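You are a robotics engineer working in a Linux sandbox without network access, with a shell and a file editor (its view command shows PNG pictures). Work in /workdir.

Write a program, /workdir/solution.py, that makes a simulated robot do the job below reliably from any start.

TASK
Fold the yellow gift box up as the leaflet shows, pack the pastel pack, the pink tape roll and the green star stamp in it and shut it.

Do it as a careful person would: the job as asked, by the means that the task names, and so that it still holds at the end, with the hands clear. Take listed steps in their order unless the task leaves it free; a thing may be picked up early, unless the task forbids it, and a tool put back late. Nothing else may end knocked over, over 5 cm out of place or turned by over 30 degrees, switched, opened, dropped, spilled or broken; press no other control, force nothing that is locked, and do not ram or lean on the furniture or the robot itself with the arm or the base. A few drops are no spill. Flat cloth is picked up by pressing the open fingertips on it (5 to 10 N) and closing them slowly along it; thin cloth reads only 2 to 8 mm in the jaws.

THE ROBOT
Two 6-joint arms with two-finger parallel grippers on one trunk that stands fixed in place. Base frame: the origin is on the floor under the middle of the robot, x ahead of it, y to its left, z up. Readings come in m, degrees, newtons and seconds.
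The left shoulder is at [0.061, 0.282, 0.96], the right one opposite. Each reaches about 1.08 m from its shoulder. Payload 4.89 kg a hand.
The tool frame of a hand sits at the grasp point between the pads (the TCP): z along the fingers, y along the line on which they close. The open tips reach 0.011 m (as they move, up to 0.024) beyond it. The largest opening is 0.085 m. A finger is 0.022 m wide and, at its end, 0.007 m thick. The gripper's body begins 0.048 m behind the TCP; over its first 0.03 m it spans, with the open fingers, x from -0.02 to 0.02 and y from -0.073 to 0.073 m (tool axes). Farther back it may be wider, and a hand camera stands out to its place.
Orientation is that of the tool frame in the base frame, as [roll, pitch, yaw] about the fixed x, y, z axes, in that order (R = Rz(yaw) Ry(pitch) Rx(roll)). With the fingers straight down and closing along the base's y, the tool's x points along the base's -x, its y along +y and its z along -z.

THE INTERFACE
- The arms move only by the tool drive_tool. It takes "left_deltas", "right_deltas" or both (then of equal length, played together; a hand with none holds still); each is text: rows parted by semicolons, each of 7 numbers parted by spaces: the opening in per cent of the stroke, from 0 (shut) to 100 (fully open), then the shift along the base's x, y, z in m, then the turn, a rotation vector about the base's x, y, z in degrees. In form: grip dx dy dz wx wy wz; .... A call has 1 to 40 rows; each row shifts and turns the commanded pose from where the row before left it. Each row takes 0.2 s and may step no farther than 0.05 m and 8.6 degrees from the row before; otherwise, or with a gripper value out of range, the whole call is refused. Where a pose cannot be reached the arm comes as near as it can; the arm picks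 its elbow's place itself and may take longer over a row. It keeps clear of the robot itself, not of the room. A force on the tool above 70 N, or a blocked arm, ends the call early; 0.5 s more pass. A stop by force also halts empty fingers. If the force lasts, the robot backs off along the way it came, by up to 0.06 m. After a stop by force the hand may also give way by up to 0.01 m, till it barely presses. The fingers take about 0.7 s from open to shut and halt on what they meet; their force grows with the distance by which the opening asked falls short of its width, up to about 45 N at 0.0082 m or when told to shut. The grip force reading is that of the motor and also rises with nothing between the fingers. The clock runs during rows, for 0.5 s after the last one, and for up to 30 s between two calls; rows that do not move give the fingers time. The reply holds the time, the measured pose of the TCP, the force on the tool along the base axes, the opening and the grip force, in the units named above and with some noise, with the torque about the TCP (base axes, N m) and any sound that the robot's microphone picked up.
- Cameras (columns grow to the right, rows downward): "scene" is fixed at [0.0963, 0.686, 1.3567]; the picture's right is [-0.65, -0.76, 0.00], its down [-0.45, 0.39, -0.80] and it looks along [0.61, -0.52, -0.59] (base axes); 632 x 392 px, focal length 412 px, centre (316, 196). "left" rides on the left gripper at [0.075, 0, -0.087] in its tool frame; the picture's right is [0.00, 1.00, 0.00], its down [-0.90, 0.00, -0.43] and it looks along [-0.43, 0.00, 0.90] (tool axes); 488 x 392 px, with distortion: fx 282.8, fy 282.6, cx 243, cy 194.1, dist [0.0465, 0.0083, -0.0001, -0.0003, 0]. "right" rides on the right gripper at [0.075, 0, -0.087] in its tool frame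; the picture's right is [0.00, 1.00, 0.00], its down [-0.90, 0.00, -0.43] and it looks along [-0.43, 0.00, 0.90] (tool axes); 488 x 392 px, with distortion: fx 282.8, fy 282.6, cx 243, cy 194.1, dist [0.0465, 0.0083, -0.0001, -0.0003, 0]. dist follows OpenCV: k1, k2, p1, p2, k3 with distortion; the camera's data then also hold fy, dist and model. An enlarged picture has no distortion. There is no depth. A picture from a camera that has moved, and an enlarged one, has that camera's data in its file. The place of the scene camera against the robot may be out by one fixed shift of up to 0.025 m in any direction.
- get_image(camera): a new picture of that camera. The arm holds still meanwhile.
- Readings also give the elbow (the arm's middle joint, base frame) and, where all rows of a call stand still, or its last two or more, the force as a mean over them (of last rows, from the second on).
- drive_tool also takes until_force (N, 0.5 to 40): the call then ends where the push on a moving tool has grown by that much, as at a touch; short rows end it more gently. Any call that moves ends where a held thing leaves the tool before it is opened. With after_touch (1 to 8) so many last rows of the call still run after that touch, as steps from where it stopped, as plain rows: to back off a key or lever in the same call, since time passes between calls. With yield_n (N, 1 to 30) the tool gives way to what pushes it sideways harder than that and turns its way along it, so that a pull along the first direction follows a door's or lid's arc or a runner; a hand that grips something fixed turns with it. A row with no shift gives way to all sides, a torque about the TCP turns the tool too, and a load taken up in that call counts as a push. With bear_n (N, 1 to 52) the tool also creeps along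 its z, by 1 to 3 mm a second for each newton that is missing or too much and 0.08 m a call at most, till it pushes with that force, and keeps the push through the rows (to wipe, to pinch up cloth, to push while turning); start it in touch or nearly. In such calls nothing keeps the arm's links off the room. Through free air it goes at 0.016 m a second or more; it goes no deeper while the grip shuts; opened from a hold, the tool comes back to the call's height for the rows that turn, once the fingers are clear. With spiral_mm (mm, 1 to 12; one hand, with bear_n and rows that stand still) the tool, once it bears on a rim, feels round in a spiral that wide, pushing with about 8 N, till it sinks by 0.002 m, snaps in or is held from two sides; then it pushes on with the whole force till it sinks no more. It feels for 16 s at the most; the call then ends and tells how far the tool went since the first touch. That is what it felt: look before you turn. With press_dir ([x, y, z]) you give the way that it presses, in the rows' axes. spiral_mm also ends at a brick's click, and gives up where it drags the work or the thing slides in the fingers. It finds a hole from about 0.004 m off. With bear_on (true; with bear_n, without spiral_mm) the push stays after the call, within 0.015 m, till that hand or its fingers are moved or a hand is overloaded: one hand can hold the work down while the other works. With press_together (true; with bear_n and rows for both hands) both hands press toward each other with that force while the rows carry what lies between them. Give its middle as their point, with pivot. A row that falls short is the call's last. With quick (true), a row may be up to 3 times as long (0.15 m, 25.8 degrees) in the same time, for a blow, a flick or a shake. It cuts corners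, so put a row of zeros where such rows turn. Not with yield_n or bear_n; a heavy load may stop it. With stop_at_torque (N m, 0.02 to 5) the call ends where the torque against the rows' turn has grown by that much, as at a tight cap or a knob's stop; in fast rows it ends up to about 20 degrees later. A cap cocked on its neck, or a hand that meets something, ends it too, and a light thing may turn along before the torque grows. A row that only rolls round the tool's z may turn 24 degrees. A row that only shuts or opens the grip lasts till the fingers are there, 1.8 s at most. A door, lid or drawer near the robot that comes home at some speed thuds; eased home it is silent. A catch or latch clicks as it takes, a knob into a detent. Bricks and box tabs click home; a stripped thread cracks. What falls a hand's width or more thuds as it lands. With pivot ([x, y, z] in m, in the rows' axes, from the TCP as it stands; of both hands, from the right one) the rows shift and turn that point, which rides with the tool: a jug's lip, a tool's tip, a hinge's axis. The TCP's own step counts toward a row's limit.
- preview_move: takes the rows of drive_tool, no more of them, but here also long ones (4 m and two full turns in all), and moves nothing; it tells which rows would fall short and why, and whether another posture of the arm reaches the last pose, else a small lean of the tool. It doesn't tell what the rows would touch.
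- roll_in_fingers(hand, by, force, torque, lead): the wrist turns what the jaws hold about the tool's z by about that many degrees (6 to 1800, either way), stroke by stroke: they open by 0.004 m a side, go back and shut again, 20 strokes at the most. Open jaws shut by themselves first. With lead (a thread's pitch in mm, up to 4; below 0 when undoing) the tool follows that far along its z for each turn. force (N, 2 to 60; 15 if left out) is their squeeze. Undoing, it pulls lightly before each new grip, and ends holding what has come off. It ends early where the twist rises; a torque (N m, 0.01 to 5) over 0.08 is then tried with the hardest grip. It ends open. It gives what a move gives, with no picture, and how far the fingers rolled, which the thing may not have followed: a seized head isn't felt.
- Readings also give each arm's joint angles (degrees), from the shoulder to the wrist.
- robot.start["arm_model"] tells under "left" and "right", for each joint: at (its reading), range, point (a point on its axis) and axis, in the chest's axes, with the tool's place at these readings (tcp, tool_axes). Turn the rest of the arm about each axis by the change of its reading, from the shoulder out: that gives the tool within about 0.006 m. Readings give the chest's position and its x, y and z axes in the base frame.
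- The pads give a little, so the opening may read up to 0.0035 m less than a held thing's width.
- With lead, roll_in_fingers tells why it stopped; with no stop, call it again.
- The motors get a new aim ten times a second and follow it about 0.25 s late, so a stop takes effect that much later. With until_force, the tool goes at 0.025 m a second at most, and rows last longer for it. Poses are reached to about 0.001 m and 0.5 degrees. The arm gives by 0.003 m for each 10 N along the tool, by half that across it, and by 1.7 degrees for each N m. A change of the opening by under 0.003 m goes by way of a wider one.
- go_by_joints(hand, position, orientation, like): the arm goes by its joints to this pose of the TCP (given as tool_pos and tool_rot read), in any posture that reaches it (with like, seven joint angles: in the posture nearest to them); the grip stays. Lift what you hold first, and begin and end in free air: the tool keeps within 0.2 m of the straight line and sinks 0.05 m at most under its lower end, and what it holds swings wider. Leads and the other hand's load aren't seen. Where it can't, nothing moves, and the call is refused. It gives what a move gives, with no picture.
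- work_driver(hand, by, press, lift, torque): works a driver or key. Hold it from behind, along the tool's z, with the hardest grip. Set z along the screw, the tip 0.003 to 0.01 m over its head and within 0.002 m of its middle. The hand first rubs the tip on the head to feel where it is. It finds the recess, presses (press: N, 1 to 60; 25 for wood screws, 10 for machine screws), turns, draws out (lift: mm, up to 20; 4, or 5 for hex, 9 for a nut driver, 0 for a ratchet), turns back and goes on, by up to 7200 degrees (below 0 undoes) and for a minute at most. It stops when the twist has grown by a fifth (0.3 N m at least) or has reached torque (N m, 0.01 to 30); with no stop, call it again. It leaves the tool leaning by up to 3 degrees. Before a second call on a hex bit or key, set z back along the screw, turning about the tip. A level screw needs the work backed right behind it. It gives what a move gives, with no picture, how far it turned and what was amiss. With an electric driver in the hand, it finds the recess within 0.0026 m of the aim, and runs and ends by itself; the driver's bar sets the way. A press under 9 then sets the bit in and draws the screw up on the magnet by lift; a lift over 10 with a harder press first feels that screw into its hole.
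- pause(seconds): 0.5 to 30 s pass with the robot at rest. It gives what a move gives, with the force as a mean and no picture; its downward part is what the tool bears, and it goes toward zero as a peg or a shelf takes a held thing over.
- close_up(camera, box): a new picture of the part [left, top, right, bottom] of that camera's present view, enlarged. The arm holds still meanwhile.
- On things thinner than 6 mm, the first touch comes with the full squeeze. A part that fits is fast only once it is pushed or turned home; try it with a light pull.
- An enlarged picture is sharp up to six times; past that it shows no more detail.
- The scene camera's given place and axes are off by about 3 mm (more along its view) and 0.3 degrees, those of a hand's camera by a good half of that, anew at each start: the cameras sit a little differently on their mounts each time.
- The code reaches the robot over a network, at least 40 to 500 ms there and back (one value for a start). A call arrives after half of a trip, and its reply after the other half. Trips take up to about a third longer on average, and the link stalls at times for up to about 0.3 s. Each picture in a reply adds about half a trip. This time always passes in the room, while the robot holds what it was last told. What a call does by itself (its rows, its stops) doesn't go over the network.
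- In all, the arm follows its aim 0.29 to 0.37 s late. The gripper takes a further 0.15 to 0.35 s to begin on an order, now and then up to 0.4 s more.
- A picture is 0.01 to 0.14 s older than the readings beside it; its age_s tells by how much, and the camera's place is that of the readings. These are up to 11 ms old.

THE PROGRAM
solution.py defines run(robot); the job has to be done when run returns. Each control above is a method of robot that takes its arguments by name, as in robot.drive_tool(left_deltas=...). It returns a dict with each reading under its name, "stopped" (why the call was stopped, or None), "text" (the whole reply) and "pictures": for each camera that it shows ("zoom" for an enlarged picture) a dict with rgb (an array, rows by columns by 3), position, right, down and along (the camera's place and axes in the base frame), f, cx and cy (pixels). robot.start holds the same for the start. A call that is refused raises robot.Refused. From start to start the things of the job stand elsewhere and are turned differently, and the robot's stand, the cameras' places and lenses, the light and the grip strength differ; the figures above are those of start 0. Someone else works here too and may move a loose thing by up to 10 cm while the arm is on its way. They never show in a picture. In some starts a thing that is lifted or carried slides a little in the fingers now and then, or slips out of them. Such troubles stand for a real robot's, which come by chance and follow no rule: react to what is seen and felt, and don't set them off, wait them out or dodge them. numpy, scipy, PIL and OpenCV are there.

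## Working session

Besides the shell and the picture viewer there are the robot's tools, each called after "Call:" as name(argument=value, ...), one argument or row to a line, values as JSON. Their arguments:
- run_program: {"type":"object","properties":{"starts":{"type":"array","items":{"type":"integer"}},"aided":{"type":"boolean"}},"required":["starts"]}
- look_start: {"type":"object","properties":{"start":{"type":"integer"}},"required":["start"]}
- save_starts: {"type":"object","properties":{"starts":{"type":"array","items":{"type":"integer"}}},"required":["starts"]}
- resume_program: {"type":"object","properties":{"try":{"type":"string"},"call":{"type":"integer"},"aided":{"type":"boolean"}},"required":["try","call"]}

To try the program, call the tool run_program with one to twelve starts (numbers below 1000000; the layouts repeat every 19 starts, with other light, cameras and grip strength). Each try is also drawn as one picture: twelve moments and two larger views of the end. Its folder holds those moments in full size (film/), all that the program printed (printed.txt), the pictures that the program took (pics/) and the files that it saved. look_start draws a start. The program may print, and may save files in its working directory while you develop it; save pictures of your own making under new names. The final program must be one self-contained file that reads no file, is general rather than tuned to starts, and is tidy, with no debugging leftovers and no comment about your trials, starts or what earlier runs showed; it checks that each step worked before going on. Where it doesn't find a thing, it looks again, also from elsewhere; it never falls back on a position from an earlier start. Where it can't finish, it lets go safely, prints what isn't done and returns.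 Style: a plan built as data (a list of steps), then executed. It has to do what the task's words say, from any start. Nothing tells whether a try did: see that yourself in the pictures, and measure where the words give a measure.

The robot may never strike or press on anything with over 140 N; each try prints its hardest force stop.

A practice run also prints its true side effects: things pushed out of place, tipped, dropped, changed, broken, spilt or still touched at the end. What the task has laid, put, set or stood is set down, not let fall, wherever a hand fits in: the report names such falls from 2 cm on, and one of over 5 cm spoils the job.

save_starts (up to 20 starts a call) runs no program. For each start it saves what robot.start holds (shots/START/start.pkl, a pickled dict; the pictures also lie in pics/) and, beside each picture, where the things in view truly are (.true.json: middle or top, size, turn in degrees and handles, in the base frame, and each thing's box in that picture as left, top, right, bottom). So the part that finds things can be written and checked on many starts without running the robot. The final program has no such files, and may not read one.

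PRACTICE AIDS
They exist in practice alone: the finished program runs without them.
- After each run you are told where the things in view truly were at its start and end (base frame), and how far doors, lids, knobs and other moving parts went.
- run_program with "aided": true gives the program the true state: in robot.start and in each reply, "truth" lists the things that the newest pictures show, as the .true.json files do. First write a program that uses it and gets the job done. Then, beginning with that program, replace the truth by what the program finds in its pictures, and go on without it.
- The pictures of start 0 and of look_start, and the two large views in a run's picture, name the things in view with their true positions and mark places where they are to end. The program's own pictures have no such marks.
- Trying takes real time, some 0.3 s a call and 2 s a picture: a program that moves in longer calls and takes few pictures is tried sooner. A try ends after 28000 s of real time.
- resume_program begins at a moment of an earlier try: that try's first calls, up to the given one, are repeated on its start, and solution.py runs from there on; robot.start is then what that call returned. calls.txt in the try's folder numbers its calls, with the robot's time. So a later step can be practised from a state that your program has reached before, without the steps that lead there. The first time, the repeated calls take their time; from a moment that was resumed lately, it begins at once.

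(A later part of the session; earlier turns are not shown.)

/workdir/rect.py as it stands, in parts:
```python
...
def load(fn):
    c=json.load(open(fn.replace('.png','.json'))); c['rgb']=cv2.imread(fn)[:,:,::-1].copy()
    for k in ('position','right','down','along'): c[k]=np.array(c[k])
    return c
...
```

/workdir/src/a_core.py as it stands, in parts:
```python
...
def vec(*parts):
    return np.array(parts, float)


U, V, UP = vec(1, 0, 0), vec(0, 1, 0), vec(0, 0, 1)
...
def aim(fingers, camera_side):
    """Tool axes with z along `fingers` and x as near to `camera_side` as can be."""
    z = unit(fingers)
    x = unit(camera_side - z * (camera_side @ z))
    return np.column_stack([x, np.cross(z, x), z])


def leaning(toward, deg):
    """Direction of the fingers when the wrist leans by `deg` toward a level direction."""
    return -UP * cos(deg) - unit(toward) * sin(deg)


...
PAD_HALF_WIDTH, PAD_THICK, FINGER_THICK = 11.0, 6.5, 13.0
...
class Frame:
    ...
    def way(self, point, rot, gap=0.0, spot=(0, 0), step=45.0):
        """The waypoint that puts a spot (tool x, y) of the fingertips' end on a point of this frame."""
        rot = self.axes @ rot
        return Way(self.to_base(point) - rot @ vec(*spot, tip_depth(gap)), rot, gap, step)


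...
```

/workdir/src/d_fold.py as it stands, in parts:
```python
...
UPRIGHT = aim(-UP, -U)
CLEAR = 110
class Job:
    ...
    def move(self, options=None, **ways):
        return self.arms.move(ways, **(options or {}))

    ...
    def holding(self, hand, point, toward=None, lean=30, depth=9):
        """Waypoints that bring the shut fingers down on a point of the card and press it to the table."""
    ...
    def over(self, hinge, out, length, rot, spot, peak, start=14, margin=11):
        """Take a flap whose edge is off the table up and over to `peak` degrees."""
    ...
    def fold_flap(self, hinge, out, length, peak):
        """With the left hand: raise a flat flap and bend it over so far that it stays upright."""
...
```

```bash
cd /workdir && ls -la . src && cat src/a_core.py
```

```text
.:
total 104
drwxr-xr-x 10 agent agent  4096 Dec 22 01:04 .
drwxr-xr-x 22 root  root   4096 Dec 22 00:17 ..
drwxr-xr-x  2 agent agent  4096 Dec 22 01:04 __pycache__
-rw-r--r--  1 agent agent   690 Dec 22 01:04 b.py
-rw-r--r--  1 agent agent  3606 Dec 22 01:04 dev.py
-rw-r--r--  1 agent agent  2760 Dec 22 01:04 dry.py
drwxr-xr-x  2 agent agent  4096 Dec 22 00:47 ex
-rw-r--r--  1 agent agent  3209 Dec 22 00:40 kin.py
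-rwxr-xr-x  1 agent agent   128 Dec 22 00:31 last.sh
-rw-r--r--  1 agent agent  4549 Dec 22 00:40 lib.py
-rwxr-xr-x  1 agent agent    77 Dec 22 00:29 mk.sh
-rw-r--r--  1 agent agent   306 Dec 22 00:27 mont.py
drwxr-xr-x  2 agent agent  4096 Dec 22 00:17 pics
-rw-r--r--  1 agent agent   865 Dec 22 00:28 rect.py
drwxr-xr-x 12 agent agent  4096 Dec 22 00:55 runs
drwxr-xr-x 21 agent agent  4096 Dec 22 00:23 shots
-rw-r--r--  1 agent agent 16883 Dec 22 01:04 solution.py
drwxr-xr-x  2 agent agent  4096 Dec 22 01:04 src
drwxr-xr-x  3 agent agent  4096 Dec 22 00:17 start0
drwxr-xr-x  2 agent agent  4096 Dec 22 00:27 tmp

src:
total 24
drwxr-xr-x  2 agent agent 4096 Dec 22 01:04 .
drwxr-xr-x 10 agent agent 4096 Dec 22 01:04 ..
-rw-r--r--  1 agent agent 6069 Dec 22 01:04 a_core.py
-rw-r--r--  1 agent agent 7092 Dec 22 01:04 d_fold.py
"""Fold a roll-end gift box from its flat blank, pack three things in it and shut it.

Lengths are in mm and angles in degrees, except at the robot's interface.
The box frame lies on the table under the middle of the base panel: u runs
across the box (away from the robot), v from the front wall to the lid, z up.
"""
from collections import namedtuple

import cv2
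import numpy as np
from scipy.optimize import least_squares
from scipy.spatial.transform import Rotation

HANDS = ("left", "right")


class Trouble(Exception):
    """A step did not have the effect that it should have."""


# ---------------------------------------------------------------- geometry

def vec(*parts):
    return np.array(parts, float)


U, V, UP = vec(1, 0, 0), vec(0, 1, 0), vec(0, 0, 1)


def unit(a):
    return np.asarray(a, float) / np.linalg.norm(a)


def sin(deg):
    return np.sin(np.radians(deg))


def cos(deg):
    return np.cos(np.radians(deg))


def turn(axis, deg):
    return Rotation.from_rotvec(unit(axis) * np.radians(deg)).as_matrix()


def rotvec(matrix):
    return np.degrees(Rotation.from_matrix(matrix).as_rotvec())


def aim(fingers, camera_side):
    """Tool axes with z along `fingers` and x as near to `camera_side` as can be."""
    z = unit(fingers)
    x = unit(camera_side - z * (camera_side @ z))
    return np.column_stack([x, np.cross(z, x), z])


def leaning(toward, deg):
    """Direction of the fingers when the wrist leans by `deg` toward a level direction."""
    return -UP * cos(deg) - unit(toward) * sin(deg)


def sweep(start, end, step):
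    """Values from just after `start` up to `end`, at most `step` apart."""
    return np.linspace(start, end, max(1, int(np.ceil(abs(end - start) / step))) + 1)[1:]


# ---------------------------------------------------------------- the hands

STROKE = 85.0
PAD_HALF_WIDTH, PAD_THICK, FINGER_THICK = 11.0, 6.5, 13.0

# A pose of the TCP, the opening there (None: as it is) and the longest row on the way to it.
Way = namedtuple("Way", "pos rot gap step", defaults=(None, 45.0))


def tip_depth(gap):
    """How far the fingertips reach beyond the TCP at this opening."""
    return 24 + 57 * (np.sqrt(1 - (gap / 114 - 0.103) ** 2) - 0.9947)


class Frame:
    """A level frame on the table."""

    def __init__(self, origin, yaw):
        self.origin, self.yaw = np.array(origin, float), float(yaw)
        self.axes = turn(UP, yaw)

    def to_base(self, point):
        return self.origin + np.asarray(point, float) @ self.axes.T

    def from_base(self, point):
        return (point - self.origin) @ self.axes

    def way(self, point, rot, gap=0.0, spot=(0, 0), step=45.0):
        """The waypoint that puts a spot (tool x, y) of the fingertips' end on a point of this frame."""
        rot = self.axes @ rot
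        return Way(self.to_base(point) - rot @ vec(*spot, tip_depth(gap)), rot, gap, step)


class Arms:
    """Turns waypoints into the rows of drive_tool and keeps track of the commanded poses."""

    def __init__(self, robot):
        self.robot, self.reading = robot, robot.start
        self.command = {hand: Way(*self.pose(hand), self.opening(hand)) for hand in HANDS}

    def pose(self, hand):
        return (1000 * vec(*self.reading[hand + "_tool_pos"]),
                Rotation.from_euler("xyz", self.reading[hand + "_tool_rot"], degrees=True).as_matrix())

    def opening(self, hand):
        return float(np.clip(1000 * self.reading[hand + "_gripper_width"], 0, STROKE))

    def force(self, hand):
        return vec(*self.reading[hand + "_contact_force"])

    def tip(self, hand, spot=(0, 0)):
        pos, rot = self.pose(hand)
        return pos + rot @ vec(*spot, tip_depth(self.opening(hand)))

    def shifted(self, hand, by=(0, 0, 0), gap=None, step=45.0):
        """The commanded pose, shifted along the base's axes."""
        return Way(self.command[hand].pos + by, self.command[hand].rot, gap, step)

    def _poses(self, hand, ways):
        last, poses = self.command[hand], []
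        for way in ways:
            gap = last.gap if way.gap is None else way.gap
            shift, twist = way.pos - last.pos, rotvec(way.rot @ last.rot.T)
            roll = np.linalg.norm(np.cross(twist, last.rot[:, 2])) < 1e-3 and np.linalg.norm(shift) < 1e-3
            count = max(1, int(np.ceil(max(np.linalg.norm(shift) / way.step,
                                           np.linalg.norm(twist) / (22 if roll else 8.3)))))
            for part in np.arange(1, count + 1) / count:
                rot = Rotation.from_rotvec(np.radians(twist * part)).as_matrix() @ last.rot
                poses.append(Way(last.pos + shift * part, rot, gap))
            last = poses[-1]
        return poses

    def move(self, ways, **options):
        """Play the waypoints of one or both hands; tells whether a force ended the move."""
        poses = {hand: self._poses(hand, hand_ways) for hand, hand_ways in ways.items()}
        count = max(map(len, poses.values()))
        for first in range(0, count, 40):
            rows = {}
            for hand, path in poses.items():
                path += path[-1:] * (count - len(path))
                chain = [self.command[hand]] + path[first:first + 40]
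                rows[hand + "_deltas"] = "; ".join(
                    "%.1f %.5f %.5f %.5f %.3f %.3f %.3f"
                    % (100 * b.gap / STROKE, *(b.pos - a.pos) / 1000, *rotvec(b.rot @ a.rot.T))
                    for a, b in zip(chain, chain[1:]))
                self.command[hand] = chain[-1]
            self.reading = self.robot.drive_tool(**rows, **options)
            fell_short = "out of reach" in self.reading["text"]
            if self.reading["stopped"] or fell_short:
                for hand in poses:
                    self.command[hand] = Way(*self.pose(hand), self.command[hand].gap)
                if fell_short:
                    raise Trouble("a hand fell short of its pose")
                if "until_force" not in options:
                    raise Trouble(self.reading["stopped"])
                return True
        return False
```

```bash
cd /workdir && cat src/d_fold.py dev.py b.py dry.py
```

```text
# ---------------------------------------------------------------- folding

CARD = 2.7
AXIS = CARD / 2
SHOULDERS = {"left": vec(60, 420, 0), "right": vec(60, -420, 0)}
UPRIGHT = aim(-UP, -U)
CLEAR = 110


class Job:
    def __init__(self, robot):
        self.robot, self.arms = robot, Arms(robot)
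        self.box = None

    def move(self, options=None, **ways):
        return self.arms.move(ways, **(options or {}))

    def rise(self, hand, height=CLEAR):
        """The waypoint straight above the hand with its tips at least this high."""
        command = self.arms.command[hand]
        low = self.box.from_base(command.pos + command.rot[:, 2] * tip_depth(command.gap))[2]
        return self.arms.shifted(hand, UP * max(0, height - low))

    def park(self, hand):
        side = 1 if hand == "left" else -1
        return [self.rise(hand), self.box.way((-100, 260 * side, 200), UPRIGHT)]

    def homeward(self, hand, point):
        """The level direction from a point of the box to this arm's shoulder, in the box frame."""
        way = self.box.from_base(SHOULDERS[hand]) - vec(*point, 0)
        return unit(vec(*way[:2], 0))

    def holding(self, hand, point, toward=None, lean=30, depth=9):
        """Waypoints that bring the shut fingers down on a point of the card and press it to the table."""
        toward = self.homeward(hand, point) if toward is None else toward
        rot = aim(leaning(toward, lean), toward)
        rot = aim(leaning(toward, lean), -toward) if toward @ U > 0.5 else rot
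        spot = (-PAD_HALF_WIDTH * np.sign(rot[2, 0]), 0)
        at = lambda z, step: self.box.way((*point, z), rot, spot=spot, step=step)
        return [self.rise(hand), at(CLEAR, 45), at(14, 45), at(CARD - depth, 5)]

    def crank(self, hand, hinge, out, length, rot, spot, push=8, to=42):
        """Lift a flat flap: the fingertip presses on its edge and carries it round by friction.

        It ends on the table again, just outside the edge, which the crease now keeps in the air.
        """
        def nose(radius, angle, step=45):
            point = hinge + radius * (out * cos(angle) + UP * sin(angle)) + UP * AXIS
            return self.box.way(point, rot, spot=spot, step=step)

        def on_table(radius, z, step):
            return self.box.way(hinge + out * radius + UP * z, rot, spot=spot, step=step)

        return ([on_table(length + 6, CLEAR, 45), on_table(length + 6, 10, 45), on_table(length + 6, -1.5, 4),
                 on_table(length + 6, -1.5, 4), on_table(length - push, -1.5, 4), on_table(length - push, -1.5, 4)]
                + [nose(length - push, angle) for angle in sweep(0, to, 300 / length)]
                + [nose(length + 8, to + 2), nose(length + 14, to / 2), on_table(length + 8, 2, 45)])

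    def over(self, hinge, out, length, rot, spot, peak, start=14, margin=11):
        """Take a flap whose edge is off the table up and over to `peak` degrees."""
        ways = []
        for angle in [start, *sweep(start, peak, 400 / length)]:
            along, outside = out * cos(angle) + UP * sin(angle), out * sin(angle) - UP * cos(angle)
            point = hinge + UP * AXIS + outside * AXIS
            point = point + (along * length - UP * margin if angle < 90 else along * (length - margin))
            ways.append(self.box.way(point, rot, spot=spot))
        return ways

    def fold_flap(self, hinge, out, length, peak):
        """With the left hand: raise a flat flap and bend it over so far that it stays upright."""
        rot = aim(-UP, -U if abs(out @ U) > 0.5 else V)
        spot = (-PAD_HALF_WIDTH * np.sign(out @ rot[:, 0]), 0)
        self.move(left=[self.rise("left")] + self.crank("left", hinge, out, length, rot, spot))
        self.peek('cranked')
        self.move(left=self.over(hinge, out, length, rot, spot, peak))
        self.peek('peak')
        self.move(left=self.over(hinge, out, length, rot, spot, 100, start=peak)[1:] + [self.box.way(hinge + out * 15 + UP * 45, rot, spot=spot), self.box.way(hinge + out * 15 + UP * CLEAR, rot, spot=spot)])
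        self.peek('done')

    def near_side(self):
        self.move(left=[self.rise("left"), self.box.way((-165, 60, CLEAR), UPRIGHT)], right=self.holding("right", (0, -55)))
        self.fold_flap(vec(-101.5, 45, 0), -U, 51, 165)

    def shift_box(self, hand, grip, rot, thick, target):
        """Pinch a standing wall at `grip` and slide the box to the frame `target`."""
        self.move(**{hand: [self.rise(hand), self.box.way(grip + UP * 80, rot, 40), self.box.way(grip, rot, 40, step=25)]})
        self.move(**{hand: [self.arms.shifted(hand, gap=0)]})
        away = Frame(self.box.origin + self.box.axes @ V * 25, self.box.yaw)
        self.move(**{hand: [away.way(grip, rot, 0, step=15), target.way(grip, rot, 0, step=15)]})
        self.box = target
        self.move(**{hand: [self.arms.shifted(hand, gap=30)]})

    def draw_near(self):
        x, y, z = self.box.origin
        self.home = self.box
        self.move(right=[self.rise("right"), self.box.way((-40, -120, CLEAR), self.box.axes.T @ self.arms.command["right"].rot)])
        target = Frame((max(min(x - 45, 740), x - 95), max(y + 45, 180), z), 0)
        self.shift_box("left", vec(-101.5, 30, 22), aim(-UP, V), CARD, target)
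        self.move(left=[self.rise("left")])
        self.locate()

    def far_side(self):
        self.move(left=[self.rise("left"), self.box.way((170, 60, CLEAR), UPRIGHT)])
        self.move(right=self.holding("right", (-30, -40)))
        self.fold_flap(vec(101.5, 30, 0), U, 51, 165)

    def ear_ways(self, side, end, rot, peak=152):
        """Swing an ear in round its upright crease. side: -1 near, 1 far; end: -1 front, 1 back."""
        hinge, ways = vec(101.5 * side, 93.5 * end, 27), []
        corners = [rot @ vec(a * w, b * t, -back) for a in (-1, 1) for b in (-1, 1)
                   for w, t, back in ((PAD_HALF_WIDTH, PAD_THICK, 0), (PAD_HALF_WIDTH, PAD_THICK, 24), (8, FINGER_THICK, 7), (8, FINGER_THICK, 24))]
        for angle in [-15, *sweep(-15, peak, 12)]:
            along = V * end * cos(angle) - U * side * sin(angle)
            outside = U * side * cos(angle) + V * end * sin(angle)
            reach = max(-corner @ outside for corner in corners)
            ways.append(self.box.way(hinge + along * 38 + outside * (AXIS + reach), rot))
        above = lambda way: way._replace(pos=way.pos + UP * 55)
        return [above(ways[0])] + ways + ways[-2:-5:-1] + [above(ways[-4])]

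    def back_ears(self):
        for side in (1, -1):
            self.move(left=self.ear_ways(side, 1, UPRIGHT))
            self.peek('ear')

    def front_ears(self):
        self.move(right=[self.rise("right"), self.box.way((-60, -160, CLEAR), aim(leaning(-U, 20), -U))], left=[self.rise("left")])
        self.move(left=self.holding("left", (0, 45), toward=V, lean=25, depth=7))
        for side in (-1, 1):
            toward = self.homeward("right", (100 * side, -100))
            self.move(right=self.ear_ways(side, -1, aim(leaning(toward, 25 if side > 0 else 10), toward)))
            self.peek('ear', 'right')


import time, json
np.set_printoptions(precision=1, suppress=True, linewidth=170)
class Spy:
    def __init__(s, robot): s.r=robot; s.start=robot.start; s.Refused=robot.Refused; s.job=None; s.n=0; s.t0=time.time(); s.quiet=False
    def __getattr__(s, name):
        def call(**kw):
            r=getattr(s.r,name)(**kw); s.n+=1
            if name=='drive_tool' and s.job.box is not None and not s.quiet:
                a=s.job.arms; a.reading=r; b=s.job.box; out=' #%d t%.0f'%(s.n,r['t'])
                for h in HANDS:
                    if h+'_deltas' in kw or np.linalg.norm(a.force(h))>60:
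                        out+=' %s%s F%s e%s w%.1f'%(h[0],b.from_base(a.tip(h)),a.force(h)@b.axes,(a.pose(h)[0]-a.command[h].pos)@b.axes,a.opening(h))
                extra=[l[:200] if 'as much as was asked' not in l else 'TOUCH' for l in r['text'].split('\n') if not l.startswith(('left_','right_','t:','chest','left joints','right joints'))]
                print(' '.join(out.split()).replace('[ ','['),*extra)
            return r
        return call
SHORT=lambda n:''.join(w[0] for w in n[16:].split())+('f' if 'flap' in n else '')
def truth_box(job,r):
    T={t['name']:t for t in r.get('truth') or []}
    b=T.get('yellow gift box')
    if not b: return None,T
    c=np.array(b['centre'])*1e3; yaw=b['yaw']
    ax=[(t['axis'],np.array(t['pivot'])*1e3) for n,t in T.items() if n.endswith('box back wall') or n.endswith('box front wall')]
    if len(ax)==2:
        d=ax[0][1]-ax[1][1]; y2=(np.degrees(np.arctan2(-d[0],d[1]))+90)%180-90; yaw=np.clip(y2,yaw-.5,yaw+.5)
    return Frame((c[0],c[1],740),yaw),T
def peek(job,say='',cam='left',zoom=None):
    if getattr(job.robot,'dry',0): return
    r=job.robot.close_up(camera=cam,box=zoom) if zoom else job.robot.get_image(camera=cam)
    f,T=truth_box(job,r)
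    print('  >',say,'' if f is None else 'off%s yaw%+.1f tilt%d'%(job.box.from_base(f.origin)[:2],f.yaw-job.box.yaw,T['yellow gift box']['tilt']),' '.join('%s=%.0f'%(SHORT(n),t['now']) for n,t in T.items() if abs(t.get('now',0))>.9))
    return r
def locate(job):
    if getattr(job.robot,'dry',0): return
    for cam in ('left','right','scene'):
        f,T=truth_box(job,job.robot.get_image(camera=cam))
        if f: break
    print('  locate',f.origin[:2],round(f.yaw,1),'' if job.box is None else job.box.from_base(f.origin)[:2]); job.box=f
Job.peek=peek; Job.locate=locate
def state(job):
    return json.dumps(dict(cmd={h:[np.round(c.pos,2).tolist(),np.round(rotvec(c.rot),3).tolist(),round(c.gap,1)] for h,c in job.arms.command.items()},
        frames={k:[np.round(v.origin,1).tolist(),round(v.yaw,2)] for k,v in vars(job).items() if isinstance(v,Frame)}))
def devrun(robot,steps,st=None,n0=0):
    spy=Spy(robot); job=Job(spy); spy.job=job; spy.n=n0; spy.dry=getattr(robot,'is_dry',0) is True; spy.quiet=spy.dry
    if st:
        for h,(p,r,g) in st['cmd'].items(): job.arms.command[h]=Way(np.array(p),Rotation.from_rotvec(np.radians(r)).as_matrix(),g)
        for k,(o,y) in st['frames'].items(): setattr(job,k,Frame(o,y))
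    else: job.box=truth_box(job,robot.start)[0]
    S={}
    for s in steps:
        name=s if isinstance(s,str) else s.__name__
        S[name]=dict(n=spy.n,**json.loads(state(job)))
        if spy.dry: robot.stage=name
        else: print('== %s #%d rt%.0f'%(name,spy.n,time.time()-spy.t0)); json.dump(S,open('states.json','w'))
        try: getattr(job,s)() if isinstance(s,str) else s(job)
        except Trouble as e: print('TROUBLE',e); break
    S['END']=dict(n=spy.n,**json.loads(state(job)))
    if not spy.dry: json.dump(S,open('states.json','w'))
"""b.py step1,step2 [run_no:stage] [extra.py] -> solution.py"""
import sys,glob,json,py_compile
src=''.join(open(f).read() for f in sorted(glob.glob('src/*.py')))+open('dev.py').read()
st,n0=None,0
for a in sys.argv[2:]:
    if a.endswith('.py'): src+='\n'+open(a).read()
    else:
        r,k=a.split(':'); d=glob.glob('runs/%03d_*'%int(r))[0]; st=json.load(open(glob.glob(d+'/**/states.json',recursive=True)[0]))[k]; n0=st['n']; print('resume',d[5:],n0)
steps=', '.join(s[1:] if s[0]=='@' else repr(s) for s in sys.argv[1].split(','))
open('solution.py','w').write(src+f'\nSTEPS=[{steps}]\ndef run(robot): devrun(robot,STEPS,{st},{n0})\n'); py_compile.compile('solution.py',doraise=True)
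import sys,pickle,json,numpy as np,importlib.util
from scipy.spatial.transform import Rotation as Rot
from kin import *
class Dry:
    is_dry=True
    class Refused(Exception): pass
    def __init__(s,n,box=None):
        s.start=pickle.load(open(f'shots/{n}/start.pkl','rb')); s.A=arms(n); s.q={h:s.A[h].at.copy() for h in s.A}
        T={t['name']:t for c in ('scene','left','right') for t in json.load(open(f'shots/{n}/pics/000_{c}.true.json'))['things']}
        if box: T={k:v for k,v in T.items() if 'pivot' not in v}; T['yellow gift box'].update(centre=[box[0]/1e3,box[1]/1e3,.741],yaw=box[2])
        s.start['truth']=list(T.values()); s.p={h:s.A[h].fk(s.q[h])[:2] for h in s.A}; s.g={h:100 for h in s.A}; s.t=0; s.stat={}; s.stage=''
    def drive_tool(s,left_deltas=None,right_deltas=None,**kw):
        rows={h:[np.array(r.split(),float) for r in d.split(';')] for h,d in (('left',left_deltas),('right',right_deltas)) if d}
        st=s.stat.setdefault(s.stage,dict(gap=999,el=999,w2=999,fail=0,t=0))
        for k in range(len(list(rows.values())[0])):
            for h in rows:
                r=rows[h][k]; assert np.linalg.norm(r[1:4])<=.05; p,R=s.p[h]; s.p[h]=(p+r[1:4]*1e3,Rot.from_rotvec(np.radians(r[4:])).as_matrix()@R); s.g[h]=r[0]
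                s.q[h],ok=s.A[h].ik(*s.p[h],s.q[h],40)
                if not ok: st['fail']+=1; st['why']=(h,np.round(s.q[h]).tolist())
                st['el']=min(st['el'],s.q[h][2]); st['w2']=min(st['w2'],abs(s.q[h][4]),170-abs(s.q[h][4]))
            g,w=gap(*[capsules(s.A[h],s.q[h],s.g[h]) for h in s.A],True)
            if g<st['gap']: st['gap']=g; st['pair']=tuple(map(int,w))
            st['t']+=.2
        st['t']+=1.2
        r=dict(s.start,stopped=None,text='')
        for h in s.A:
            r[h+'_tool_pos']=s.p[h][0]/1e3; r[h+'_tool_rot']=Rot.from_matrix(s.p[h][1]).as_euler('xyz',degrees=True); r[h+'_gripper_width']=s.g[h]*.00085
            r[h+'_joint angles']=np.insert(s.q[h],2,0)
        return r
if __name__=='__main__':
    sp=importlib.util.spec_from_file_location('sol','solution.py'); m=importlib.util.module_from_spec(sp); sp.loader.exec_module(m)
    cases=[(int(a),None) for a in sys.argv[1:]] or [(n,None) for n in (0,1,5,7,8,9,12,16)]+[(1,(835,290,-15)),(8,(835,50,20)),(8,(680,50,25))]
    R={}
    for n,b in cases:
        d=Dry(n,b); m.devrun(d,m.STEPS)
        for k,v in d.stat.items(): R.setdefault(k,[]).append(v)
    print(' '*14,*['%-8s'%(n if not b else 'x') for n,b in cases])
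    for k,vs in R.items():
        w=min(vs,key=lambda v:v['gap'])
        print('%-14s'%k,*['%3.0f/%-3.0f%s'%(v['gap'],v['el'],'!' if v['fail'] else ' ') for v in vs],w.get('pair'),'w2 %.0f t %.0f'%(min(v['w2'] for v in vs),vs[0]['t']),*[v['why'] for v in vs if v['fail']][:1])
```

```bash
cd /workdir && cat kin.py rect.py mont.py last.sh; ls runs* 2>/dev/null | head; ls -d */ 
```

```text
import numpy as np, pickle
from scipy.spatial.transform import Rotation as Rot
class Arm:
    def __init__(s, m, chest=(0,0,960)):
        k=[0,1,3,4,5,6]
        s.at=np.array(m['at'])[k]; s.lim=np.array(m['range'])[k]
        s.pt=np.array(m['point'])[k]*1e3+chest; s.ax=np.array(m['axis'])[k]; s.ax/=np.linalg.norm(s.ax,axis=1)[:,None]
        s.tcp=np.array(m['tcp'])*1e3+chest; s.R0=np.array(m['tool_axes']).T
    def fk(s,q):
        R=np.eye(3);t=np.zeros(3);P=[];A=[]
        Rs=Rot.from_rotvec(s.ax*np.radians(q-s.at)[:,None]).as_matrix()
        for i in range(6):
            P.append(R@s.pt[i]+t);A.append(R@s.ax[i])
            t=t+R@(s.pt[i]-Rs[i]@s.pt[i]);R=R@Rs[i]
        return R@s.tcp+t,R@s.R0,np.array(P),np.array(A)
    def ik(s,p,R,q,n=30):
        q=np.array(q,float)
        for _ in range(n):
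            p0,R0,P,A=s.fk(q)
            e=np.r_[(p-p0)/300,Rot.from_matrix(R@R0.T).as_rotvec()]
            if np.linalg.norm(e)<3e-4: return q,True
            J=np.vstack([np.cross(A,p0-P).T/300,A.T])
            d=np.degrees(np.linalg.solve(J.T@J+1e-3*np.eye(6),J.T@e))
            d*=min(1,15/np.abs(d).max())
            q=np.clip(q+d,s.lim[:,0],s.lim[:,1])
        return q,False
def arms(n=5):
    st=pickle.load(open(f'/workdir/shots/{n}/start.pkl','rb'))
    return {h:Arm(st['arm_model'][h]) for h in ('left','right')}
if __name__=='__main__':
    np.set_printoptions(precision=1,suppress=True)
    A=arms()
    print(A['right'].fk(np.array([40,45,83.5,128.4,90.2,-49.9]))[:3])
    print(A['left'].fk(np.array([-2.3,35.6,101.5,137.2,89.9,-2.4]))[:3])
    from lib import aim
    for h in A:
      for tilt,zz in (('vert',(0,0,-1)),('out30',(.5,0,-.87)),('in20',(-.34,0,-.94))):
        out=[]
        for y in (-100,0,100,200,300,400,500):
            q=A[h].at;best=0
            for x in range(500,1200,10):
                q,ok=A[h].ik(np.array([x,y,764.]),aim(zz,(-1,0,0)),q,60)
                if ok and q[2]>15: best=x
                elif best: break
            out.append(best)
        print(h,tilt,out)

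def capsules(arm,q,g=0):
    p,R,P,A=arm.fk(q); z=R[:,2]
    u=lambda v:v/np.linalg.norm(v)
    w3=P[5]-100*z; a=u(P[4]-P[3]); b=u(w3-P[4]); T=lambda *v:p+R@np.array(v,float)
    up=P[2]+131*a
    C=[(P[1],up,50),(up+0*a,P[2]+20*a,55),(P[2],P[3],38),(P[3]-20*a,P[3]+120*a,40),(P[4]-10*b,P[4]+110*b,40),(w3-20*z,T(0,0,-105),40),
       (T(78,0,-98),T(40,0,-115),20),(T(-45,0,-90),T(-45,0,-110),18),(T(0,-45,-70),T(0,45,-70),22)]
    w=g*.425
    for sg in (-1,1):
        C+=[(T(0,sg*(45+g*.15),-65),T(0,sg*(15+w),-25-g*.12),16),(T(0,sg*(3+w),-20),T(0,sg*(3+w),14-g*.13),11)]
    return C
def segdist(A0,A1,B0,B1):
    d1=A1-A0;d2=B1-B0;r=A0-B0
    a=(d1*d1).sum(-1);e=(d2*d2).sum(-1);f=(d2*r).sum(-1);c=(d1*r).sum(-1);b=(d1*d2).sum(-1)
    s=np.clip((b*f-c*e)/np.maximum(a*e-b*b,1e-9),0,1);t=np.clip((b*s+f)/e,0,1);s=np.clip((b*t-c)/a,0,1)
    return np.linalg.norm(A0+d1*s[...,None]-B0-d2*t[...,None],axis=-1)
def gap(C,D,full=False):
    f=lambda C,i:np.array([c[i] for c in C],float)
    d=segdist(f(C,0)[:,None],f(C,1)[:,None],f(D,0)[None],f(D,1)[None])-f(C,2)[:,None]-f(D,2)[None]
    return (d.min(),np.unravel_index(d.argmin(),d.shape)) if full else d.min()
import json,numpy as np,cv2
def load(fn):
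    c=json.load(open(fn.replace('.png','.json'))); c['rgb']=cv2.imread(fn)[:,:,::-1].copy()
    for k in ('position','right','down','along'): c[k]=np.array(c[k])
    return c
def project(c,P):
    d=P-c['position']; z=d@c['along']; x=d@c['right']/z; y=d@c['down']/z
    if 'dist' in c:
        k1,k2,p1,p2,k3=c['dist']; r=x*x+y*y; g=1+k1*r+k2*r*r+k3*r**3
        x,y=x*g+2*p1*x*y+p2*(r+2*x*x), y*g+p1*(r+2*y*y)+2*p2*x*y
    return np.stack([c['f']*x+c['cx'],c.get('fy',c['f'])*y+c['cy']],-1)
def rect(c,o,yaw,ur,vr,res,z):
    u=np.arange(ur[0],ur[1],res);v=np.arange(vr[1],vr[0],-res)
    U,V=np.meshgrid(u,v);a=np.radians(yaw)
    P=np.stack([o[0]+U*np.cos(a)-V*np.sin(a),o[1]+U*np.sin(a)+V*np.cos(a),U*0+z],-1)
    p=project(c,P).astype(np.float32)
    return cv2.remap(c['rgb'],p[...,0]-.5,p[...,1]-.5,cv2.INTER_CUBIC)
import sys
from PIL import Image
out=sys.argv[1]; n=int(sys.argv[2]); fs=sys.argv[3:]
ims=[Image.open(f).convert('RGB') for f in fs]
W=max(i.width for i in ims);H=max(i.height for i in ims)
m=Image.new('RGB',(W*n,H*((len(ims)+n-1)//n)))
for k,i in enumerate(ims): m.paste(i,((k%n)*W,(k//n)*H))
m.save(out)
#!/bin/bash
d=$(ls -d /workdir/runs/* | tail -1); echo $d $(date +%T); cat $d/printed.txt; ls $d/pics/ | grep png | tr '\n' ' '
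002_start5
003_start5
004_start5
005_start5
006_start5
007_start5
008_start5
009_start5
010_start5
011_start5
__pycache__/
ex/
pics/
runs/
shots/
src/
start0/
tmp/
```

View /workdir/start0/pics/000_scene.png

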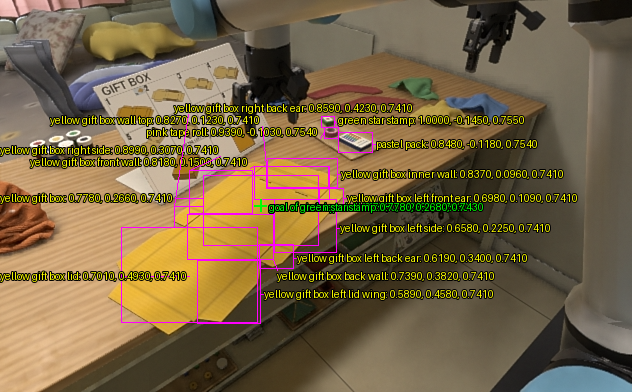

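```bash
cd /workdir && ls runs/011_start5 runs/011_start5/*/ && cat runs/011_start5/printed.txt | head -60; python3 -c "
import json
d=json.load(open('shots/5/pics/000_scene.true.json'))
for t in d['things']: print(t)
"; nproc; free -g
```

```text
runs/011_start5:
calls.txt
film
film.png
pics
printed.txt
solution.py

runs/011_start5/film/:
00_0s.png
01_0s.png
02_6s.png
03_6s.png
04_12s.png
05_12s.png
06_18s.png
07_18s.png
08_23s.png
09_23s.png
10_26s.png
11_26s.png

runs/011_start5/pics/:
010_right.json
010_right.png
013_right.json
013_right.png
015_right.json
015_right.png
017_right.json
017_right.png
020_right.json
020_right.png
022_right.json
022_right.png
[bear] t=10.2 rt=5 | l tip[ 0.1 19.7  6.1] F[-11.3  -0.4  40.3] err[ 0.   0.  -0.1] w0.0 
[press] t=12.3 rt=9 | r tip[-167.8   -9.6   -0.1] F[-0.8  0.6  2.8] err[0.3 0.3 0.4] w0.1 
[push] t=14.2 rt=15 | r tip[-160.2   -9.5    0. ] F[-16.4  -3.7   8.2] err[-4.5  0.6  1. ] w0.1 
[] t=14.2 rt=15 | l tip[ 2.8 20.6  6. ] F[-3.7  0.4 38.4] err[ 2.4  0.8 -0.1] w0.0 | r tip[-160.2   -9.5    0. ] F[-16.4  -3.7   8.2] err[-4.5  0.6  1. ] w0.1 
[crank8] t=15.7 rt=20 | r tip[-159.7   -9.3    3.3] F[-12.6  -1.5  -1. ] err[-4.2  0.8 -4. ] w0.1 
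   box [0.683, 0.186, 0.741] 0.0 0    {'left side': 4.0}
[crank16] t=17.6 rt=26 | r tip[-158.8   -9.5    9. ] F[-12.4  -0.6  -1.4] err[-4.6  0.6 -4.2] w0.1 
   box [0.684, 0.186, 0.741] 0.0 0    {'left side': 10.2}
[crank24] t=19.4 rt=32 | r tip[-156.8   -9.3   14.4] F[-13.2  -0.5  -2.6] err[-4.6  0.8 -4.4] w0.1 
   box [0.684, 0.186, 0.741] 0.0 0    {'left side': 16.4}
[crank32] t=21.3 rt=37 | r tip[-154.4   -9.7   21. ] F[-16.    0.2   0.4] err[-5.   0.4 -3.1] w0.1 
   box [0.685, 0.186, 0.741] 0.0 0    {'left side': 24.4}
[crank40] t=23.3 rt=42 | r tip[-151.2   -9.9   27. ] F[-15.7  -2.1   3.5] err[-5.4  0.2 -1.9] w0.1 
   box [0.685, 0.186, 0.741] 0.0 0    {'left side': 32.1}
[off] t=25.5 rt=49 | r tip[-170.8   -9.5    3.2] F[0.6 0.4 0. ] err[ 1.6  0.5 -1.2] w0.1 
   box [0.685, 0.186, 0.741] 0.0 0    {'left side': 11.0}
{'name': 'yellow gift box', 'centre': [0.68, 0.185, 0.741], 'size': [0.203, 0.193, 0.003], 'yaw': 0.0, 'tilt': 0, 'foot_top_z': [0.74, 0.743], 'box': [209, 183, 360, 302]}
{'name': 'pastel pack', 'centre': [0.695, -0.135, 0.754], 'size': [0.05, 0.09, 0.016], 'yaw': 87.0, 'tilt': 0, 'foot_top_z': [0.746, 0.762], 'box': [406, 302, 466, 362]}
{'name': 'yellow gift box inside', 'top': [0.68, 0.187, 0.743], 'size': [0.176, 0.156], 'yaw': 0.0}
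{'name': 'pink tape roll', 'centre': [0.787, -0.13, 0.754], 'size': [0.044, 0.044, 0.016], 'yaw': 81.0, 'tilt': 0, 'foot_top_z': [0.746, 0.762], 'box': [449, 279, 478, 306]}
{'name': 'green star stamp', 'centre': [0.843, -0.177, 0.755], 'size': [0.03, 0.04, 0.018], 'yaw': 69.0, 'tilt': 0, 'foot_top_z': [0.746, 0.764], 'box': [491, 277, 520, 300]}
{'name': 'yellow gift box left side', 'centre': [0.553, 0.186, 0.741], 'moves': 'turns', 'axis': [0.0, 1.0, 0.0], 'pivot': [0.578, 0.186, 0.741], 'now': 0.0, 'shut_open': [90.0, 0.0], 'box': [189, 242, 283, 321]}
{'name': 'yellow gift box left back ear', 'centre': [0.553, 0.307, 0.741], 'handles': [[0.563, 0.329, 0.741]], 'moves': 'turns', 'axis': [1.0, 0.0, 0.0], 'pivot': [0.552, 0.279, 0.741], 'now': 0.0, 'shut_open': [90.0, 0.0], 'box': [174, 227, 209, 258]}
{'name': 'yellow gift box back wall', 'centre': [0.68, 0.308, 0.741], 'moves': 'turns', 'axis': [1.0, 0.0, 0.0], 'pivot': [0.68, 0.282, 0.741], 'now': -0.0, 'shut_open': [90.0, 0.0], 'box': [192, 171, 285, 241]}
{'name': 'wooden board', 'centre': [0.759, -0.145, 0.745], 'size': [0.14, 0.26, 0.01], 'yaw': 81.0, 'tilt': 0, 'foot_top_z': [0.74, 0.75], 'box': [377, 246, 544, 391]}
{'name': 'yellow gift box left front ear', 'centre': [0.553, 0.063, 0.741], 'handles': [[0.563, 0.04, 0.741]], 'moves': 'turns', 'axis': [-1.0, 0.0, 0.0], 'pivot': [0.552, 0.092, 0.741], 'now': -0.0, 'shut_open': [90.0, 0.0], 'box': [262, 302, 308, 338]}
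{'name': 'yellow gift box front wall', 'centre': [0.68, 0.063, 0.741], 'moves': 'turns', 'axis': [-1.0, 0.0, 0.0], 'pivot': [0.68, 0.089, 0.741], 'now': -0.0, 'shut_open': [90.0, 0.0], 'box': [284, 232, 382, 321]}
{'name': 'yellow gift box left lid wing', 'centre': [0.563, 0.428, 0.741], 'handles': [[0.548, 0.44, 0.741]], 'moves': 'turns', 'axis': [0.0, 1.0, 0.0], 'pivot': [0.583, 0.425, 0.741], 'now': 0.0, 'shut_open': [90.0, 0.0], 'box': [126, 182, 191, 228]}
{'name': 'yellow gift box lid', 'centre': [0.68, 0.425, 0.741], 'moves': 'turns', 'axis': [1.0, 0.0, 0.0], 'pivot': [0.68, 0.333, 0.741], 'now': 0.0, 'shut_open': [90.0, 0.0], 'box': [136, 134, 266, 226]}
{'name': 'yellow gift box right side', 'centre': [0.807, 0.185, 0.741], 'moves': 'turns', 'axis': [0.0, -1.0, 0.0], 'pivot': [0.781, 0.185, 0.741], 'now': 0.0, 'shut_open': [90.0, 0.0], 'box': [287, 171, 375, 231]}
{'name': 'yellow gift box right back ear', 'centre': [0.807, 0.307, 0.741], 'handles': [[0.803, 0.329, 0.741]], 'moves': 'turns', 'axis': [1.0, 0.0, 0.0], 'pivot': [0.808, 0.278, 0.741], 'now': 0.0, 'shut_open': [90.0, 0.0], 'box': [268, 161, 303, 183]}
{'name': 'yellow gift box wall top', 'centre': [0.68, 0.034, 0.741], 'moves': 'turns', 'axis': [-1.0, 0.0, 0.0], 'pivot': [0.68, 0.038, 0.741], 'now': -0.0, 'shut_open': [90.0, 0.0], 'box': [308, 247, 383, 321]}
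2
               total        used        free      shared  buff/cache   available
Mem:               3           0           3           0           0           3
Swap:              0           0           0
```

```bash
cd /workdir && python3 - <<'E'
import pickle
st=pickle.load(open('shots/5/start.pkl','rb'))
print(st['arm_model']['right']['range'], st['arm_model']['left']['range'])
import re
s=open('src/d_fold.py').read()
s=s.replace('''        rot = aim(leaning(toward, lean), toward)
        rot = aim(leaning(toward, lean), -toward) if toward @ U > 0.5 else rot
''','''        rot = aim(leaning(toward, lean), -toward)
''')
s=s.replace('''    def fold_flap(self, hinge, out, length, peak):''','''    def fold_flap(self, hinge, out, length, peak, aside=0):''')
s=s.replace('''        self.move(left=self.over(hinge, out, length, rot, spot, peak))
''','''        hinge = hinge + aside
        self.move(left=[self.box.way(hinge + out * (length + 8) + UP * 2, rot, spot=spot)] + self.over(hinge, out, length, rot, spot, peak))
''')
s=s.replace('''self.box.way((-165, 60, CLEAR), UPRIGHT)], right=self.holding("right", (0, -55)))
        self.fold_flap(vec(-101.5, 45, 0), -U, 51, 165)''','''self.box.way((-165, 60, CLEAR), UPRIGHT)], right=self.holding("right", (15, -45)))
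        self.fold_flap(vec(-101.5, 0, 0), -U, 51, 165, V * 65)''')
s=s.replace('''self.holding("right", (-30, -40)))
        self.fold_flap(vec(101.5, 30, 0), U, 51, 165)''','''self.holding("right", (-30, -45)))
        self.fold_flap(vec(101.5, 0, 0), U, 51, 165, V * 65)''')
open('src/d_fold.py','w').write(s)
E
python3 b.py near_side,draw_near,far_side,back_ears,front_ears && python3 dry.py
```

```text
[[-170.0, 170.0], [-95.0, 112.0], [0.0, 0.0], [2.0, 164.0], [-66.0, 273.0], [-170.0, 170.0], [-175.0, 175.0]] [[-170.0, 170.0], [-95.0, 112.0], [0.0, 0.0], [2.0, 164.0], [-66.0, 273.0], [-170.0, 170.0], [-175.0, 175.0]]
               0        1        5        7        8        9        12       16       x        x        x       
near_side       -1/38    29/40    25/80    -5/42    32/81   -12/57    24/59     3/51    37/20   -44/63   -44/92   (8, 4) w2 72 t 22
draw_near       41/38    60/40    58/80    39/42    63/82    37/57    58/60    42/51    66/20    28/63    28/93   (7, 8) w2 80 t 14
far_side        52/45    52/42    52/69    52/39    51/32    53/70    53/68    51/32    52/43    51/31    52/65   (6, 6) w2 80 t 23
back_ears       33/62    33/60    34/83    31/59    28/57    36/82    36/82    28/57    34/60    28/56    32/81   (8, 8) w2 80 t 12
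front_ears      38/25    37/22    38/70    36/36    32/54    41/52    42/50    32/51    38/2  !  32/53    35/77   (6, 8) w2 65 t 23 ('right', [29.0, 86.0, 2.0, 110.0, 85.0, -10.0])
```

```bash
cd /workdir && python3 - <<'E'
s=open('src/d_fold.py').read()
s=s.replace('''        rot = aim(leaning(toward, lean), -toward)
        spot = (-PAD_HALF_WIDTH * np.sign(rot[2, 0]), 0)
''','''        rot = aim(leaning(toward, lean), np.cross(UP, toward) * (1 if hand == "right" else -1))
        spot = (0, -PAD_THICK * np.sign(rot[2, 1]))
''')
open('src/d_fold.py','w').write(s)
E
python3 b.py near_side,draw_near,far_side,back_ears,front_ears && python3 dry.py
```

```text
               0        1        5        7        8        9        12       16       x        x        x       
near_side       -0/40    34/41    29/80    -4/44    39/81   -11/58    28/61     4/52    46/23   -43/64   -44/92   (8, 4) w2 73 t 22
draw_near       45/40    62/41    59/81    44/44    66/83    43/58    58/61    45/52    72/23    30/64    30/93   (8, 5) w2 80 t 14
far_side        78/45    78/42    78/69    78/39    78/32    78/70    78/69    78/32    78/43    78/31    78/65   (6, 8) w2 80 t 23
back_ears       38/62    37/60    38/83    38/59    36/57    38/82    38/82    36/57    37/60    36/56    38/81   (8, 7) w2 80 t 12
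front_ears      52/25    51/22    51/70    49/37    45/54 !  54/52    54/50    45/51 !  52/2  !  45/53 !  49/77   (8, 8) w2 65 t 25 ('left', [-4.0, 44.0, 92.0, 134.0, 65.0, 175.0])
```

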